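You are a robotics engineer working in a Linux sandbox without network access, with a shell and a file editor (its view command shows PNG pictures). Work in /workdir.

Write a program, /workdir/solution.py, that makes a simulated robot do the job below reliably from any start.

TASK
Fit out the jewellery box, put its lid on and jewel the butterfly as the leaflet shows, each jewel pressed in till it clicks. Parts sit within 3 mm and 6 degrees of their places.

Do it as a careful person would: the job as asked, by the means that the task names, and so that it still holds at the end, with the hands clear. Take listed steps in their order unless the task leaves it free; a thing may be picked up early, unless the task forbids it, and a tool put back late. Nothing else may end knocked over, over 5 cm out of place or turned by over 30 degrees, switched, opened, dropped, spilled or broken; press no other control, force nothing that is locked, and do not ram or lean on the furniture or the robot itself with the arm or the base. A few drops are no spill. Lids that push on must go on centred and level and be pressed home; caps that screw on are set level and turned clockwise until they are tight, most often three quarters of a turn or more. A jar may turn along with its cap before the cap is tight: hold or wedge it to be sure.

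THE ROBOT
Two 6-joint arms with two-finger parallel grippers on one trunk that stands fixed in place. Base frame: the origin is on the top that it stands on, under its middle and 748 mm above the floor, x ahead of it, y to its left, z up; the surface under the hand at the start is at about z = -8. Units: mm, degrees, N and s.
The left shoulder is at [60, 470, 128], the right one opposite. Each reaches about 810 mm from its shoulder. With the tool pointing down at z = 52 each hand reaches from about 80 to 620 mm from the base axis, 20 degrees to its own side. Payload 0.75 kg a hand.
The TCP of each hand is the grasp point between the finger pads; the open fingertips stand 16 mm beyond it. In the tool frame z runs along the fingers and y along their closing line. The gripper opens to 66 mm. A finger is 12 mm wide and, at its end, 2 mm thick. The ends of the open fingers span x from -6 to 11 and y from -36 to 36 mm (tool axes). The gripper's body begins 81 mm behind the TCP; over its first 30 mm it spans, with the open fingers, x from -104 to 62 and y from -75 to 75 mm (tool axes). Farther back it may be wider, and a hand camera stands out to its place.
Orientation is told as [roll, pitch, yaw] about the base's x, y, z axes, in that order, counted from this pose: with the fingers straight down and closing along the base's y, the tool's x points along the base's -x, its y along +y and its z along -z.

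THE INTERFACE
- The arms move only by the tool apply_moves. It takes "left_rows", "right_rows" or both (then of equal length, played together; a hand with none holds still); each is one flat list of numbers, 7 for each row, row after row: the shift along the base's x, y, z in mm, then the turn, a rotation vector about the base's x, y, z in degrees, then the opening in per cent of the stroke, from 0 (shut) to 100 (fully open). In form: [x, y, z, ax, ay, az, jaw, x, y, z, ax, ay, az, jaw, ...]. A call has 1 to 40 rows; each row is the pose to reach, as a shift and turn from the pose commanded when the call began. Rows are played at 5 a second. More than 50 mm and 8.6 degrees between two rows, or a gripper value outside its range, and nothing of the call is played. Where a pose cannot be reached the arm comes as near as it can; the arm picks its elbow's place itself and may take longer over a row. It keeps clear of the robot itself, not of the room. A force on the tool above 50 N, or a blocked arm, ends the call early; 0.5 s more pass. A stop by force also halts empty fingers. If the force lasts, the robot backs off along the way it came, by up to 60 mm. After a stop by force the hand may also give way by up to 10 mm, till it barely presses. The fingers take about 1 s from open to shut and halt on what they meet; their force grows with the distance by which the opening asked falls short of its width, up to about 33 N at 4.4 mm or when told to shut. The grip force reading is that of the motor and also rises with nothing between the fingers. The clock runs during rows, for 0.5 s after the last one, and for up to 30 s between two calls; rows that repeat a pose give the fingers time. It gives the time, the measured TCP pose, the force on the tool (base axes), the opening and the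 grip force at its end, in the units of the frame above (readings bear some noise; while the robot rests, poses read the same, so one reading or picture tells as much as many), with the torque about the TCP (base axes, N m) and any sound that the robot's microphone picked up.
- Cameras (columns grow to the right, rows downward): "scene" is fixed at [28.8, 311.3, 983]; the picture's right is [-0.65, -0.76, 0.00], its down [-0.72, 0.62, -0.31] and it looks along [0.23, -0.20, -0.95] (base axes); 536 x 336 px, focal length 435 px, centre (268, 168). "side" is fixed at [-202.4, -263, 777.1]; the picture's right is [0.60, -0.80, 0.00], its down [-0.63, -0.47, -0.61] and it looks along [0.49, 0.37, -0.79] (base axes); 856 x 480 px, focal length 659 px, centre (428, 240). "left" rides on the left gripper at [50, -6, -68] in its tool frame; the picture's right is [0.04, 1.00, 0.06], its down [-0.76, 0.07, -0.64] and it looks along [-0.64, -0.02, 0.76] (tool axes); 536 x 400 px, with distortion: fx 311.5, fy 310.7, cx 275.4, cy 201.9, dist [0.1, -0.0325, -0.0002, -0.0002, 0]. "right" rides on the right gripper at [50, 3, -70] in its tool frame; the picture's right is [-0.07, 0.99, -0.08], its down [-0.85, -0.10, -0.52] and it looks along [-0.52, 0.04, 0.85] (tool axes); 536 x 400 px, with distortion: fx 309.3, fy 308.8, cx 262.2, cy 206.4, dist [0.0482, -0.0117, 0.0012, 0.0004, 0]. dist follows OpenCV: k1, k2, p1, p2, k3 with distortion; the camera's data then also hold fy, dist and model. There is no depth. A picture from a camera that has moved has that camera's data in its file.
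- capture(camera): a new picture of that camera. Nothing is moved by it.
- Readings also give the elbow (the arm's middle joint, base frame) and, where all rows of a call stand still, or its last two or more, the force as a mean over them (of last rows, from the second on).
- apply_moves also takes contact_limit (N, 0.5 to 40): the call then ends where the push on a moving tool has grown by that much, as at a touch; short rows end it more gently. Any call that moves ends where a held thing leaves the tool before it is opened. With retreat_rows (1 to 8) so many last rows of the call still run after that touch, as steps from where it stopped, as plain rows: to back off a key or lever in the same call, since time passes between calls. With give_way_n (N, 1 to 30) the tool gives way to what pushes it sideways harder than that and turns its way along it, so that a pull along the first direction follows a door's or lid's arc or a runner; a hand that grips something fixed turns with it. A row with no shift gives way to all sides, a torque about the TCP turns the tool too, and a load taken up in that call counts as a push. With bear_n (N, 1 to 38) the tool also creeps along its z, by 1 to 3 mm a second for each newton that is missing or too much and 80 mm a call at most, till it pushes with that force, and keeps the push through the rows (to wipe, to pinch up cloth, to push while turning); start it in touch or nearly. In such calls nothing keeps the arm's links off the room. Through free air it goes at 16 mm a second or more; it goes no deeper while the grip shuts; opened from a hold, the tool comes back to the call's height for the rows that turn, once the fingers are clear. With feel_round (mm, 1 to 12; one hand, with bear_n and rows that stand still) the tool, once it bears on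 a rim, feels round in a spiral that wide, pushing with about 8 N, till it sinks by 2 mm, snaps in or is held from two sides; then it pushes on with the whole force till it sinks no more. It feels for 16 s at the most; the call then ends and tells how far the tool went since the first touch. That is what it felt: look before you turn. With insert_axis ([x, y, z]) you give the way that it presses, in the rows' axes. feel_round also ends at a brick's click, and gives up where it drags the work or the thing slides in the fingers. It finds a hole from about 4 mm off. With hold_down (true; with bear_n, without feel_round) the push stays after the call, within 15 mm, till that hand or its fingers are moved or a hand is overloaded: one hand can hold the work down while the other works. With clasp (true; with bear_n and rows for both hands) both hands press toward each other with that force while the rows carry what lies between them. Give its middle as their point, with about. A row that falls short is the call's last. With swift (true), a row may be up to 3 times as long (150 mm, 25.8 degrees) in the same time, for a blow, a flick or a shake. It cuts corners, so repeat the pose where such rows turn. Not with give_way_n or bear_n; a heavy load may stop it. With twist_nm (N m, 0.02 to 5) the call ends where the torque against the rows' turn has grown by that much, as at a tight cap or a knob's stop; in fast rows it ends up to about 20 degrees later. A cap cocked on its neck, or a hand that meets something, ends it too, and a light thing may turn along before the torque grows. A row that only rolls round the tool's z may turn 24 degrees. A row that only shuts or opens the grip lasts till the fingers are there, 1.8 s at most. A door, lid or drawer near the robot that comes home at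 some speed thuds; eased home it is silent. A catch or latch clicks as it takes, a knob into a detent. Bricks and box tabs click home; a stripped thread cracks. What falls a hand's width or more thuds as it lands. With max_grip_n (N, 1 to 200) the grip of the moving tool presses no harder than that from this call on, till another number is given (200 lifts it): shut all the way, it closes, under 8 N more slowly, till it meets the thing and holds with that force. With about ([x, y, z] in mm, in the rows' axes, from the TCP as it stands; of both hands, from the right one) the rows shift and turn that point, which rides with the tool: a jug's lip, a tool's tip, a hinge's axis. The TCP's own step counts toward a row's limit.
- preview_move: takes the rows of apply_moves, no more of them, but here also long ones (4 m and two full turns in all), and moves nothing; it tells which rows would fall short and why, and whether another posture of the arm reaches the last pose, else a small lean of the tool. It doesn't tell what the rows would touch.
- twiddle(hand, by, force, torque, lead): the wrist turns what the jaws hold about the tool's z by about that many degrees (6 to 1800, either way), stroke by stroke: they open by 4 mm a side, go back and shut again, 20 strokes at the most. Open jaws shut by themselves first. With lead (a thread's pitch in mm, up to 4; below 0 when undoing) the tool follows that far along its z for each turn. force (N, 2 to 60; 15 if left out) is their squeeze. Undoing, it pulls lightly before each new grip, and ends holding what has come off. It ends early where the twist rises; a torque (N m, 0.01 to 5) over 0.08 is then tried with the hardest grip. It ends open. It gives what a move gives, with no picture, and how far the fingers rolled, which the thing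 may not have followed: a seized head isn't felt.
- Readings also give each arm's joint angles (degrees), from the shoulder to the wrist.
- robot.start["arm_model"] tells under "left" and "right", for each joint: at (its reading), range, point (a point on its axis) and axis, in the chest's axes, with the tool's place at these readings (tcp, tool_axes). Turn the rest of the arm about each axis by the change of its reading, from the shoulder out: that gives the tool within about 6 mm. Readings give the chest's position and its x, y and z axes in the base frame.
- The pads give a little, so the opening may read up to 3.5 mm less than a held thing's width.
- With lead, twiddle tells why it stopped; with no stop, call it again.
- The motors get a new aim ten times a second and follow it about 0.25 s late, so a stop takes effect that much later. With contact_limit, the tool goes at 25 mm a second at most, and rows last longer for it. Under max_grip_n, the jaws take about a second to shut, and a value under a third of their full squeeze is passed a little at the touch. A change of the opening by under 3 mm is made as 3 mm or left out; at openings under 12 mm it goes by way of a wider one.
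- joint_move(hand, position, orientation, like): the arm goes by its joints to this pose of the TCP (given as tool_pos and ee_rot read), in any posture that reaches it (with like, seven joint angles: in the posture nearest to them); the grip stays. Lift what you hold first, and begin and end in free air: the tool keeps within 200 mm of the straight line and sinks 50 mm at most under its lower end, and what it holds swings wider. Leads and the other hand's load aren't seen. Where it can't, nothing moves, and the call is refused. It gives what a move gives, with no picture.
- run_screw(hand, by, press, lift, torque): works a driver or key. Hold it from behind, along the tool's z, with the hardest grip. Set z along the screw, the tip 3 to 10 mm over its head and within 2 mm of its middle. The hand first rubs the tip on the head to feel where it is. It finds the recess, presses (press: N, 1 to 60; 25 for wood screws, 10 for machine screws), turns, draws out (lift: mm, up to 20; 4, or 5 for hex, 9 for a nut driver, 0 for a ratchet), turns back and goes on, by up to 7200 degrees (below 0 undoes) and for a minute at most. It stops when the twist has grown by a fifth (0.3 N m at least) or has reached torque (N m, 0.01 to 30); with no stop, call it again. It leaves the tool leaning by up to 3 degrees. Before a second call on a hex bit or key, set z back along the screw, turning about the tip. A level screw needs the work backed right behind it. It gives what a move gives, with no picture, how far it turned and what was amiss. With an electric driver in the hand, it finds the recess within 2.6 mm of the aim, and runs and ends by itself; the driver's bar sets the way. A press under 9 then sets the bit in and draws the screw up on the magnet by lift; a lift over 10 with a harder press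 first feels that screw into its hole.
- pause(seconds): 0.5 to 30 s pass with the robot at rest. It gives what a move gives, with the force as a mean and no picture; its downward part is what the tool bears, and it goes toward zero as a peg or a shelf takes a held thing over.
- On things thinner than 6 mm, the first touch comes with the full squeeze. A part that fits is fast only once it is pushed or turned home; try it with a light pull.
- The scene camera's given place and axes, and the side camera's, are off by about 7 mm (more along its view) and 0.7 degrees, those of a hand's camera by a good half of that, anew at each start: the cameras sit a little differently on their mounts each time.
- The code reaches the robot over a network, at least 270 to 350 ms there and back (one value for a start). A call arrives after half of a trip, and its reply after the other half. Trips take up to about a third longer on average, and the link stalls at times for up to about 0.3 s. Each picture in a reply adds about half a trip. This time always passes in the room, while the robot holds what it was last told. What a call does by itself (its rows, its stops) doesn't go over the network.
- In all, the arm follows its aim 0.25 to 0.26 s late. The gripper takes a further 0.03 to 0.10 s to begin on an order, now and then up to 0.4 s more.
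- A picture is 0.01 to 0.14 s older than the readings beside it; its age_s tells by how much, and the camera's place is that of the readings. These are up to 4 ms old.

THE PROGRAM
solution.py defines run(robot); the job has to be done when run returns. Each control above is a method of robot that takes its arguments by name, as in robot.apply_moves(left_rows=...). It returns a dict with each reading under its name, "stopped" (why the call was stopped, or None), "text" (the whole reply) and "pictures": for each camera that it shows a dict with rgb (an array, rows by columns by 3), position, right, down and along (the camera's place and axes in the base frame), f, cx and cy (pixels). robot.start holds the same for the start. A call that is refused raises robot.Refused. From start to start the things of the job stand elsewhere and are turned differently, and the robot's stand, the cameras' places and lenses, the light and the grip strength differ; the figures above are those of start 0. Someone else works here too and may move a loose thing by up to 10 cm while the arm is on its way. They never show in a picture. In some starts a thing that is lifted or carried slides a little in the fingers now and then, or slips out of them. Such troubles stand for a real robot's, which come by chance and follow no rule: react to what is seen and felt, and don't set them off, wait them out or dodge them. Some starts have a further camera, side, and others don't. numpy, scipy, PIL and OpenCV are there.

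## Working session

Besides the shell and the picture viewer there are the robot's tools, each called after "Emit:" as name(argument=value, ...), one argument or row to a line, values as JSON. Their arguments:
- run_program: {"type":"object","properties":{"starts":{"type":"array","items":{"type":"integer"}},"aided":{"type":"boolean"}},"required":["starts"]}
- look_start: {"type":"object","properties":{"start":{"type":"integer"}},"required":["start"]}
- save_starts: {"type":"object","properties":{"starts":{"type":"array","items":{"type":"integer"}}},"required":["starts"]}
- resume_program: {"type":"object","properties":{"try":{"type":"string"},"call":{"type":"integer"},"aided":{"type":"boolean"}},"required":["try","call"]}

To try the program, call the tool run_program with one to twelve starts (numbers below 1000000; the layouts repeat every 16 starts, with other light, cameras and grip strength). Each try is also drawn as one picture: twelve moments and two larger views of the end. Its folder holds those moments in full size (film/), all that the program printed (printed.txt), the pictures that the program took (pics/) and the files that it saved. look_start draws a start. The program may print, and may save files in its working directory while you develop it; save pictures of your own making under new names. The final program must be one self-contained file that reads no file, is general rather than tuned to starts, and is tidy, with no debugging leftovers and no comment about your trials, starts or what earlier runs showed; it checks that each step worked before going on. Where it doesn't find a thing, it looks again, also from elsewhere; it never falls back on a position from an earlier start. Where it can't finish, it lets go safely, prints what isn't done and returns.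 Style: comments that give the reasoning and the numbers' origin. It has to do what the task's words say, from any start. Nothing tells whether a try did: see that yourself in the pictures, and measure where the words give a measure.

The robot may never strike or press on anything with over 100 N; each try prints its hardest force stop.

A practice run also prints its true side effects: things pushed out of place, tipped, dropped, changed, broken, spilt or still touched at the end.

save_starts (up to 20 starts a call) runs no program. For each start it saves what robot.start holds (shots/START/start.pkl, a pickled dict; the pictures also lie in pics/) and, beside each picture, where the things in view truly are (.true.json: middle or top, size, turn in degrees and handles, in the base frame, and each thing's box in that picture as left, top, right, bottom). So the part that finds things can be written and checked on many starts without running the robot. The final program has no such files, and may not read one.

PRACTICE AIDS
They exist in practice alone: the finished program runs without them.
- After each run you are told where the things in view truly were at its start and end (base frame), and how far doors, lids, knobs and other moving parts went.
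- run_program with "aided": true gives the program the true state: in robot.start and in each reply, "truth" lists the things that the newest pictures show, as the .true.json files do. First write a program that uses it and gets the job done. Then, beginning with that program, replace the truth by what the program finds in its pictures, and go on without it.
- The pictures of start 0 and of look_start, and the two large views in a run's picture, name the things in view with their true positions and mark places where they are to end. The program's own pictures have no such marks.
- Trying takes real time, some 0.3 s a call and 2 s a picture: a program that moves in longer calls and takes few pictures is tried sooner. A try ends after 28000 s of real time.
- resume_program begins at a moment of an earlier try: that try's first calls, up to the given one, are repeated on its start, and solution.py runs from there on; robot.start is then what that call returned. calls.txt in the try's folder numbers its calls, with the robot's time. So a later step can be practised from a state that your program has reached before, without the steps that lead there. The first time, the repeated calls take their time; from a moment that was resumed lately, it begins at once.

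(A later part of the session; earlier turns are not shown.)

```bash
cd /workdir && cat src/45_things* src/60_stock*
```

```text
# ---------------------------------------------------------------------------------------------
# The things on the bench: how each is recognised, gripped and seated.
# ---------------------------------------------------------------------------------------------

COARSE, FINE = (16, 10, 6, 3, 2, 2), (8, 5, 3, 2, 2)       # reaches of a fit, in pixels
JEWELS = {"small pink jewel": (SMALL, PINK), "small teal jewel": (SMALL, TEAL), "small blue jewel": (SMALL, BLUE),
          "large teal jewel": (LARGE, TEAL), "large purple jewel": (LARGE, PURPLE)}


def best_fit(fits, least_share):
    """The fit that explains the most edges, with a fine for those that it misses; None if all are poor."""
    return max((fit for fit in fits if fit.share > least_share and fit.found > 10),
               key=lambda fit: fit.found * (1 - 0.4 / fit.share), default=None)


class Thing:
    """A thing with edges for the camera, and blocks (lowest corner, highest corner) to keep clear of."""

    rounding = 0.0

    def __init__(self, name, blocks):
        self.name, self.blocks = name, np.array(blocks, float)
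        self.hull = np.vstack([grid(*block.T) for block in self.blocks])
        self.pose, self.lost = None, True
        self.guests = []         # the parts that are seated in it

    def bare(self, edges, eye):
        """Those of its edges that its guests do not hide."""
        return unhidden(edges, eye, [bounds(apply(part.seat, part.hull), 1) for part in self.guests])

    def distances(self, points):
        """How far each point is from each block; below zero it is inside."""
        local = apply(inverse(self.pose), points).reshape(-1, 1, 3)
        out = np.maximum(self.blocks[:, 0] - local, local - self.blocks[:, 1])
        aside = norm(out[..., :2].clip(0)) + out[..., :2].max(2).clip(None, 0) - self.rounding
        out = np.stack([aside, out[..., 2]], -1)
        return norm(out.clip(0)) + out.max(2).clip(None, 0)

    def track(self, views, doubt, least_share=0.6):
        """Correct its place by about so many mm, and its yaw by half as many degrees. False if it is not there."""
        spread = np.array([1, 1, 0.3, 0.01, 0.01, 0.5]) * doubt
        fit = best_fit([fit_pose(views, self.edges, self.pose, spread, reaches, axes=pose(R=self.pose[:3, :3].T))
                        for reaches in ([COARSE, FINE] if doubt > 2 else [FINE])], least_share)
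        if fit:
            self.pose = fit.pose
        return bool(fit)


class Box(Thing):
    def __init__(self):
        super().__init__("box", BOX_BLOCKS)

    def edges(self, eye):
        return self.bare(box_edges(eye), eye)

    def clasp_votes(self, view):
        """Above zero if the picture shows the bright clasp on the -y wall or bare wood on the other."""
        votes = 0.0
        for side in (1, -1):
            wall = grid((-6, 0, 6, -36, -30, -24, 24, 30, 36), (-side * (BOX_Y + 1),), (31, 35, 39))
            pixels = view.project(apply(self.pose, wall)).reshape(3, -1, 2)
            eye = apply(inverse(self.pose), view.pose[:3, 3]) - wall.mean(0)
            seen = view.shows(pixels).all(1)
            if angle_between(eye, -side * Y) < 75 and seen[0] and seen[1:].any():
                middle, *beside = sample(view.rgb, pixels[seen])[..., 1].mean(1)
                votes += side * np.clip(middle / (np.mean(beside) + 1e-6) - 1.25, -0.2, 0.2)
        return votes


class Board(Thing):
    edges = staticmethod(board_edges)

    def __init__(self):
        super().__init__("board", [((-BOARD_X, -BOARD_Y, 0), (BOARD_X, BOARD_Y, BOARD_TOP))])


class Grasp:
    """The tool's pose in a part's frame: spun about the part's z, and leant about the closing line."""

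    def __init__(self, tip, spin, lean, width, cost=0.0):
        R = rot_z(spin) @ rot_y(lean) @ FINGERS_DOWN
        self.pose, self.lean, self.width, self.cost = pose(tip - R @ TIP, R), lean, width, cost


class Part(Thing):
    """A thing that has to be brought to its seat, a pose in the frame of its host."""

    host = seat = None
    pressed = jammed = False
    way_in = []                  # stretches of poses over its seat; after each it is felt whether it went on
    nudges = np.outer((0, 0, 1.5, -1.5), X)  # where it does not go in, it is tried again, then to the sides
    symmetry = (0, 180)          # turns about its z that make no difference
    least_share = 0.8            # of its edges that have to be seen to recognise it
    look_from = 160.0
    sight_lines = (-Z, -Z)       # the ways to look at it, in its own frame
    most_lean = 30               # of the fingers, while they seat it
    drop = 0.0                   # it is let go this far over its seat
    guided = 3.5                 # this far over that, it has found its way in
    press = 16.0                 # N to push it home with
    leeway = (2.5, 2.5, 2.5, 4, 2, 3)        # how far it may be seen off its seat, along and about its own axes
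    in_seat = 0                  # beyond its leeway but within this, it is pushed into place and not taken out

    def __init__(self, name, blocks):
        super().__init__(name, blocks)
        self.kinds = [name]

    @property
    def done(self):
        return self.host is not None and self in self.host.guests

    @property
    def pose(self):
        """Once it is seated, it and its host move as one."""
        return self.host.pose @ self.seat if self.done else self.loose_pose

    @pose.setter
    def pose(self, T):
        if self.done:
            self.host.pose = T @ inverse(self.seat)
        self.loose_pose = T

    def alike(self, T):
        return [T @ pose(R=rot_z(yaw)) for yaw in self.symmetry]

    def off_seat(self):
        """Shift and turn from its seat."""
        return min((pose_twist(inverse(T) @ self.pose) for T in self.alike(self.host.pose @ self.seat)),
                   key=lambda off: norm(off[3:]))

    def turns_left(self, tilt):
        """How many more times it has to be turned over if it is let go at this tilt."""
        return 0 if tilt < 1 else np.inf

    def held_edges(self, grip, gap):
        return self.edges

    def in_hand(self, view, grip, fresh):
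        """A fit of how it sits in the fingers. The grip has the tool's axes and lies where the fingers press.

        One picture can hardly tell a shift across the fingers from one along them. A fresh grip errs across them;
        later on, the part can have slid toward their tips or swivelled.
        """
        spread, shifts = np.array(self.slack, float), (2 * X, -2 * X)
        if not fresh:
            spread[[0, 2]], shifts = (0.25 * spread[0], 3), (4 * Z, -4 * Z)
        starts = [0 * X, *shifts, *np.outer((2.5, -2.5), spread * np.eye(6)[4])]
        return fit_pose([view], self.held_edges(grip, view.gap), self.pose, spread, COARSE, starts, grip)

    def in_box(self, views):
        """A fit of it in its seat or lodged over that, where the box and the other parts hide much of it; or None."""
        def fitted(edges, place, spread, reaches):
            def showing(eye):
                own = edges(eye)
                return unhidden((apply(place, own[0]), *own), apply(place, eye), blocks)[1:]

            return fit_pose(views, showing, self.host.pose @ place, spread, reaches)

        blocks = [*self.host.blocks] + [bounds(apply(part.seat, part.hull)) for part in self.host.guests]
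        return (best_fit([fitted(self.seated_edges, self.seat, (2, 2, 1, 0.5, 0.3, 2), FINE)], 0.9 * self.least_share)
                or best_fit([fitted(self.edges, self.seat @ T, (3, 2, 4, 4, 4, 2), COARSE) for T in self.lodgings()],
                            self.least_share))


class Divider(Part):
    look_from = 200.0
    sight_lines = ((0, 0.45, -1), (0, -0.45, -1))
    nudges = np.outer((0, 0, 2, -2), Y)
    guided = 6.0
    press = 12.0
    slack = (2, 0.3, 1, 0.5, 1.5, 1)
    leeway = (3, 2.5, 3, 4, 2, 3)

    def __init__(self, name, half):
        super().__init__(name, [np.outer((-1, 1), (half, DIVIDER_HALF, DIVIDER_TOP))])
        self.half = half
        # It has only a millimetre of play, so it goes in aslant, well clear of the wall at its lower end. That end
        # then leans on the wall while the other end comes down, which therefore cannot miss. Farther down it
        # levels out, or it would wedge, and circles to find its slots.
        rim = BOX_TOP - FLOOR
        entry = [(4.8, 0, rim + 16), (4.8, 0, rim + 12), (-3.6, 0, rim), (-3.6, 0, rim - 3)]
        way = [shifted(self.slanted(np.interp(z, (rim - 17, rim - 3), (0, -8)), 0), (x, y, z))
               for x, y, z in (*entry, *helix(rim - 3.5, rim - 27, 2) * MIRROR_X)]
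        self.way_in = [way[:20], way[20:36], way[36:]]

    def slanted(self, first, second):
        """Its pose over the seat when its two ends are so high."""
        return pose(Z * ((first + second) / 2 - DIVIDER_TOP),
                    rot_y(np.degrees(np.arcsin((first - second) / 2 / self.half)))) @ pose(Z * DIVIDER_TOP)

    def edges(self, eye):
        return divider_edges(self.half)

    seated_edges = edges

    def grasps(self):
        # An end or a notch close to the camera shows how it sits in the fingers. 10 mm deep leaves the
        # fingertips above the clips and the jewels.
        places = (0, -14, 46, -46) if self.half > 70 else (-16, -22, -30, 16, 28)
        return [Grasp((x, 0, DIVIDER_TOP - 10), 0, lean, 2 * DIVIDER_HALF, 0.25 * abs(x - places[self.half < 70]))
                for x in places for lean in range(-30, 31, 10)]

    def lodgings(self):
        """Each end may be down, on its ribs or on the rim."""
        return [self.slanted(*ends) for ends in itertools.product((0, 14, 28, 40), repeat=2)]

    def recognise(self, views):
        starts = [(x, y, 0, 0, pitch) for x, y, pitch in np.vstack([(0, 0, 0), 7 * np.eye(3), -7 * np.eye(3)])]
        return best_fit([fit_pose(views, self.edges, self.pose, (6, 6, 3, 0.1, 6, 4), COARSE, starts)], self.least_share)


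class Pad(Part):
    edges, seated_edges = staticmethod(pad_edges), staticmethod(partial(pad_edges, in_cell=True))
    least_share = 0.55
    most_lean = 20
    drop = 14.0                  # any lower, the opening fingers would take hold of the dividers beside it
    # It passes the rim (40) well clear of it, then moves over its cell above the dividers (28). The ribs leave it
    # less than a millimetre to either side, so it circles as it comes down between them.
    way_in = [[pose(point) for point in ((0, 5, 47), (0, 5, 37), (0, 0, 34), *helix(30, 18, 1.6), Z * 17)]]
    press = 8.0
    slack = (1.5, 0.2, 1, 0.5, 4, 0.5)
    leeway, in_seat = (1.7, 2.8, 3.5, 5, 5, 5), (6, 5, 9, 12, 12, 10)

    def __init__(self):
        super().__init__("ring pad", [(-PAD_HALVES, PAD_HALVES)])

    def grasps(self):
        found = []
        for spin, lean in itertools.product((0, 90), range(-180, 180, 10)):
            up = (rot_z(spin) @ rot_y(lean))[:, 2]
            surface = 1 / np.abs(up / PAD_HALVES).max()
            found.append(Grasp(up * (surface - 13), spin, lean, 2 * PAD_HALVES[0 if spin else 1]))
        return found

    def held_edges(self, grip, gap):
        def squashed(eye):
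            points, directions, signs = pad_edges(eye / scale)
            return points * scale, unit(directions * scale), signs

        # The jaws read about a millimetre less than its width, and it bulges a little.
        scale = np.where(np.abs(grip[:3, 1]) > 0.7, (gap + 1) / 2 / PAD_HALVES, 1.02)
        return squashed

    def lodgings(self):
        """It may stick on its way down, or be tipped toward any side."""
        tips = np.vstack([(0, 0, 0), ring(22, 4), ring(44, 4)])
        return [pose(Z * z, rot(tip)) for tip in tips for z in (8, 16, 24)]

    def turns_left(self, tilt):
        return tilt / 40 if tilt < 30 else 1 + abs(tilt - 90) / 40 if tilt < 115 else np.inf

    def recognise(self, views):
        places = grid(*[np.arange(-12.5, 13, 2.5)] * 2, (-11, -5, 0, 5, 11)) + self.pose[:3, 3]
        guesses = []
        for face, count in ((np.eye(3), 4), (rot_y(90), 3), (rot(X * 90), 3), (rot_y(180), 2)):
            guesses += match(views, pad_edges, [rot_z(yaw) @ face for yaw in range(0, 360, 11)], places, 1.5)[:count]
        fits = [fit_pose(views, pad_edges, T, (4, 4, 4, 10, 10, 10), COARSE) for T in guesses]
        return best_fit(fits, self.least_share)


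class Lid(Part):
    symmetry = (0,)
    look_from = 220.0
    most_lean = 20
    way_in = [[pose(Z * 10)]]    # its lip is 6 mm deep
    nudges = np.vstack([(0, 0, 0), ring(1.4, 4), ring(2.6, 6)])
    press = 24.0
    slack = (2, 1, 2, 2, 3, 2)               # how far it may be off in the fingers, along and about the tool's axes
    leeway = (150, 150, 2.5, 1.5, 1.2, 60)   # level and at this height, its lip can only be inside the box

    def __init__(self):
        super().__init__("lid", [((-BOX_X, -BOX_Y, -LID_FACE), (BOX_X, BOX_Y, 0)), HANDLE_BLOCK])

    def edges(self, eye):
        return self.bare(lid_edges(eye), eye)

    def grasps(self):
        return [Grasp(Z * (4 + abs(lean) / 12), spin, lean, 15) for spin in (90, 270) for lean in range(-20, 21, 10)]

    def recognise(self, views):
        return best_fit([fit_pose(views, self.edges, self.pose, (8, 8, 5, 4, 4, 4), (24,) + COARSE)], 0.75)


class Jewel(Part):
    """A jewel, or a spot that may be one. Its kinds are those that it could still turn out to be."""

    symmetry = range(0, 360, 15)
    look_from = 140.0
    most_lean = 10
    way_in = [[pose(Z * 9.5)]]   # its peg is 6 mm long, and snaps in over the last 2 mm
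    press = 44.0
    slack = (1.2, 0.3, 0.3, 0.3, 0.5, 0.1)
    leeway = (4, 4, 5, 8, 8, 180)            # its click tells the rest

    def __init__(self, kinds, T):
        super().__init__("jewel", [((0, 0, -BEZEL), (0, 0, 2 * BEZEL))])
        self.pose, self.lost = T, False
        self.narrow_to(kinds)

    def narrow_to(self, kinds):
        self.kinds = kinds
        radii, colours = zip(*[JEWELS[kind] for kind in kinds])
        self.rounding, self.colour = max(radii), colours[0] if len(set(colours)) == 1 else ANY
        self.hull = np.vstack([ring(PEG_RADIUS - 0.5, 16, -PEG_END), ring(0.96 * self.rounding, 24, -BEZEL),
                               ring(self.rounding, 24, BEZEL), ring(self.rounding / 2, 8, BEZEL + self.rounding / 2)])

    def edges(self, eye):
        """Seen aslant from above, the far facets mirror what is behind them, so their edge is left out."""
        edges = points, _, signs = jewel_edges(self.rounding, self.colour, eye)
        far = (signs != ANY) & (points[:, :2] @ unit(eye[:2]) < -0.3 * self.rounding)
        return select(edges, ~far) if 27 < angle_between(eye, Z) < 50 and tilt(self.pose) < 20 else edges

    def grasps(self):
        # From above the tips stop short of the bezel's foot; from the side they go well past its widest part.
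        return [Grasp(rot_y(lean)[:, 2] * -(1.7 + 2.3 * np.sin(np.radians(lean)) ** 2), 0, lean, 2 * self.rounding)
                for lean in range(-180, 180, 5)]

    def turns_left(self, tilt):
        # Up to 55 degrees it falls onto peg and rim, up to 105 onto its side, and beyond that back onto its crown.
        return 0 if tilt < 1 else 1 + abs(tilt - 35) / 200 if tilt < 52 else 2 + (max(tilt - 95, 0) / 10) ** 2

    def recognise(self, views):
        places = grid(*[np.arange(-10.5, 11, 1.5)] * 2, (-6, -3, 0, 3)) + self.pose[:3, 3]
        fits = []
        for kind in self.kinds:
            radius, colour = JEWELS[kind]
            edges = partial(jewel_edges, radius, colour)
            # It stands, lies on peg and rim, leans on something, lies on its side, on a facet or on its crown.
            for slant, loose in ((0, 0), (74 - 3.3 * radius, 3), (68, 5), (93, 2), (132, 6), (180, 0)):
                turns = [rot_z(yaw) @ rot_y(slant) for yaw in range(0, 360, 20 if loose else 360)]
                for T in match(views, edges, turns, places, 0.8)[:2]:
                    fit = fit_pose(views, edges, T, (3, 3, 2, 3 * loose + 0.01, loose + 0.01, 0.01), FINE)
                    fit.kind, fit.worth = kind, fit.share * true_colours(views, edges, fit.pose, colour)
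                    fits.append(fit)
        # A standing jewel's bezel mirrors the ground and hardly shows, so it gets a head start.
        fit = max(fits, key=lambda fit: fit.worth * (1.25 if tilt(fit.pose) < 5 else 1))
        if fit.worth < 0.5 or fit.share < 0.65:
            return None
        # Face down it shows only its size.
        self.narrow_to([kind for kind in self.kinds if JEWELS[kind][0] == JEWELS[fit.kind][0]]
                       if tilt(fit.pose) > 115 else [fit.kind])
        return fit


def true_colours(views, edges, T, colour):
    """For a jewel at this pose: the share of its edges that have the stone's colour, or none, just inside them."""
    right = [False]
    for view in views:
        seen = inverse(view.pose) @ T
        points, directions, signs = edges(inverse(seen)[:3, 3])
        pixels, normals = view.trace(seen, points, directions)
        # Colours bleed across an edge, yet a stone may show as no more than a sliver: so two depths are tried.
        inside = pixels + np.multiply.outer((1.2, 2.6), normals) * view.focal[0] / seen[2, 3]
        tints = {hue: tint(sample(view.rgb, inside), hue) for hue in HUES}
        most = np.max(list(tints.values()), 0)
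        fitting = np.where(signs == ANY, most[1] < 0.35, (tints[colour] >= most.clip(0.22)).any(0))
        right += list(fitting[view.shows(pixels)])
    return np.mean(right)

# ---------------------------------------------------------------------------------------------
# Finding the things, and finding them again when they have moved.
# ---------------------------------------------------------------------------------------------

class Stock(Bench):
    """Keeps track of where everything lies."""

    def close_views(self, arm, point, distance, ways=(-Z, -Z)):
        first = self.look_at(arm, point, distance, ways[0])
        return [first, self.look_at(arm, point, distance, ways[1], unlike=[first])]

    def locate(self, thing, arm):
        """Search for box or lid round its last place, then measure it from close by."""
        middle, facing, views, thing.lost = thing.pose[:3, 3], thing.pose[:3, 0], [], True
        for shift in np.vstack([(0, 0, 0), ring(80, 4), Y * 220, Y * -220]):
            views.append(self.look_at(arm, middle + shift, 320, unlike=views[-1:]))
            fit = self.spot(thing, views[-1:], middle + shift, 170) or self.spot(thing, views, middle, 170)
            if not fit:
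                continue
            # The box looks alike both ways round, but being pushed does not turn it that far.
            yaw = heading(fit.pose[:3, 0]) + 180 * (thing is self.box and fit.pose[:3, 0] @ facing < 0)
            thing.pose, thing.lost = pose((*fit.pose[:2, 3], self.table + self.height(thing)), rot_z(yaw)), False
            thing.lost = not thing.track(self.close_views(arm, apply(thing.pose, thing.hull).mean(0), 230), 4)
            if not thing.lost:
                return
        raise Trouble(f"the {thing.name} is nowhere to be seen")

    def find_clasp(self):
        """Tell the box's front from its back, by the pictures from all round it and if need be by more."""
        views = [view for thing, view, seen in self.sightings
                 if thing is self.box and norm((view.pose @ seen - self.box.pose)[:3, 3]) < 5]
        for side in (1, -1, 1, -1, 0):
            votes = sum(self.box.clasp_votes(view) for view in views)
            if abs(votes) > 0.3 * abs(side):
                self.box.pose = self.box.pose @ pose(R=rot_z(180 * (votes < 0)))
                return
            wall = apply(self.box.pose, (0, side * BOX_Y, 35))
            views.append(self.look_at(self.nearer_arm(wall), wall, 230, self.box.pose[:3, :3] @ (0, -side, -1),
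                                      views[-2:]))
        raise Trouble("the clasp cannot be made out")

    def survey(self, wide):
        """Pictures of the parts' side of the bench, which is to the right of the box; or of all of it."""
        rows = np.arange(-500, 700, 110) if wide else self.box.pose[1, 3] + np.arange(-420, 0, 110)
        views = []
        for k, y in enumerate(rows[::-1]):
            for x in (200, 340)[::(-1) ** k]:
                point = np.array([x, y, self.table + 15])
                views.append(self.look_at(self.nearer_arm(point), point, 260))
        return views

    def find_board(self, views, middle, radius):
        hits = scan(views, board_edges(Z), middle, radius, range(0, 360, 3), 3)
        fit = best_fit([fit_pose(views, board_edges, T, (4, 4, 1, 0.1, 0.1, 3), FINE) for _, T in hits], 0.45)
        if fit:
            self.board.pose, self.board.lost = fit.pose, False

    def find_dividers(self, views, middle, radius):
        for divider in self.dividers:
            if not divider.done:
                hits = [hit for floor in (BOARD_TOP, 0) for hit in
                        scan(views, divider.edges(Z), middle + Z * (floor + DIVIDER_TOP), radius, range(0, 180, 2), 2)]
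                fit = best_fit([fit_pose(views, divider.edges, T, (4, 3, 2, 0.1, 0.5, 2), FINE)
                                for score, T in hits if score > 0.2], 0.8)
                divider.lost = not fit
                if fit:
                    divider.pose = fit.pose
                    views = [view.without([divider]) for view in views]

    def leads(self, views, middle, radius, search, colours, width):
        """(strength, place, colour) of what may be a part of this width on the table or on the box, the best first."""
        found = []
        known = [thing for thing in self.placed() if thing is not self.board]
        for floor, reach, hidden in ((middle, radius, known),
                                     (self.box.pose[:3, 3] + Z * (52 if self.lid.done else 20), 130, self.lid.guests)):
            cell = 1.35 + width / 48
            places = level_grid(floor + Z * (8 + width / 4), cell, int(2 * reach / cell))
            flat = [top_down(view.without(hidden), places) for view in views]
            # Many things are grey, so a grey spot counts for less.
            found += [(strength * (0.7 if colour == GREY else 1), place, colour)
                      for colour in colours for strength, place in spots(flat, places, colour, width)
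                      if (floor is middle) != (np.abs(apply(inverse(self.box.pose), place)[:2]) < (BOX_X, BOX_Y)).all()]
        return sorted((lead for lead in found if lead[0] > (0.07 if search else 0.13)), key=self.promise, reverse=True)

    def promise(self, lead):
        """Spots at the far back are likely drawings on the leaflet, and places tried in vain make way for others."""
        strength, place, _ = lead
        return strength * 0.4 ** ((place[0] > 440) + sum(norm((place - blank)[:2]) < 15 for blank in self.blanks))

    def find_pad(self, views, middle, radius, search):
        self.pad.lost = True
        for _, place, _ in self.leads(views, middle, radius, search, [PURPLE], 80)[:3]:
            self.pad.pose = pose(place)
            if self.inspect(self.pad, self.nearer_arm(place)):
                return

    def find_jewels(self, views, middle, radius, search):
        self.jewels = [jewel for jewel in self.jewels if jewel.done]
        leads = self.leads(views, middle, radius, search, [GREY, *HUES] + [DARK] * bool(search), 32)
        for strength, place, _ in leads:
            if len(self.jewels) < 18 and all(norm(jewel.pose[:3, 3] - place) > 15 for jewel in self.jewels):
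                colours = {lead[2] for lead in leads if norm(lead[1] - place) < 15 and lead[0] > 0.7 * strength}
                if search > 1 or colours & {GREY, DARK}:
                    colours = HUES
                self.jewels.append(Jewel([kind for kind in JEWELS if JEWELS[kind][1] in colours], pose(place)))

    def take_stock(self, search=0):
        """Find the board and all loose parts but the lid. The first time, the arms are also calibrated there.

        A first search for a missing part also follows up faint spots; a second one covers the whole bench.
        """
        wide = search > 1
        views, first_time = self.survey(wide), self.board.lost
        middle = np.array([290, 100 if wide else self.box.pose[1, 3] - 250, self.table])
        area = middle, 620 if wide else 280
        self.find_board(views, *area)
        self.find_dividers([view.without([self.box]) for view in views], *area)
        if first_time and not self.board.lost:
            for arm, count in ((self.right, 6), (self.left, 4)):
                views += self.circle(arm, self.board.pose[:3, 3], count)
                self.polish(arm, views, [thing for thing in (self.board, *self.dividers) if not thing.lost])
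        if not self.pad.done:
            self.jewels = []
            self.find_pad(views, *area, search)
        self.find_jewels(views, *area, search)

    def inspect(self, part, arm):
        """Look closely at a part, and at its host if it is in or on that. False if the part is not there."""
        part.lost, host, fit = True, part.host, None
        ways = np.array(part.sight_lines) @ rot_z(heading(part.pose[:3, 0])).T
        views = self.close_views(arm, part.pose[:3, 3], part.look_from, ways)
        hosted = host and part is not self.lid and norm(part.off_seat()[:3]) < 30
        if hosted:
            place = inverse(host.pose) @ part.pose
            if not host.track([view.without([part]) for view in views], 3):
                self.locate(host, arm)
                views = self.close_views(arm, (host.pose @ place)[:3, 3], part.look_from, ways)
            part.pose = host.pose @ place
            fit = part.in_box(views) if host is self.box else None
        fit = fit or part.recognise(views)
        if not fit:
            self.blanks.append(part.pose[:3, 3])
            return False
        part.pose, part.lost = fit.pose, False
        if part in self.jewels and not hosted:
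            self.ground(part)
        return True

    def ground(self, jewel):
        """Two pictures leave a jewel's height in doubt, but it rests on table or board, or in a hole of that."""
        floors = [0, BOARD_TOP]
        if not self.board.lost:
            place = apply(inverse(self.board.pose), jewel.pose[:3, 3])[:2]
            beyond = (np.abs(place) - (BOARD_X, BOARD_Y)).max()
            floors = [0] * int(beyond > -6) + [BOARD_TOP] * int(beyond < 6)
            if norm(BOARD_HOLES[:, :2] - place).min() < 7 and tilt(jewel.pose) < 5:
                floors = [BOARD_TOP + BEZEL - PEG_END]
        rise = min(self.table + np.array(floors) - apply(jewel.pose, jewel.hull)[:, 2].min(), key=abs)
        if abs(rise) < 5:
            jewel.pose = shifted(jewel.pose, Z * 0.85 * rise)

    def fetch(self, kind, host, seat):
        """A loose part of this kind, freshly seen; the one that was on its way to this seat comes first."""
        fitter = self.nearer_arm((host.pose @ seat)[:3, 3])
        for search in range(3):
            if search and kind in self.lid.kinds:
                self.locate(self.lid, self.nearer_arm(self.lid.pose[:3, 3]))
            elif search:
                self.take_stock(search)
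            for part in sorted(self.parts(), key=lambda part: (part.seat is not seat, len(part.kinds) > 2)):
                if kind in part.kinds and not part.done and not part.lost:
                    part.host, part.seat, place = host, seat, part.pose[:3, 3]
                    arm = fitter if norm((fitter.shoulder - place)[:2]) < 600 else self.nearer_arm(place)
                    if self.inspect(part, arm) and kind in part.kinds:
                        return part
        raise Trouble(f"the {kind} is nowhere to be seen")
```

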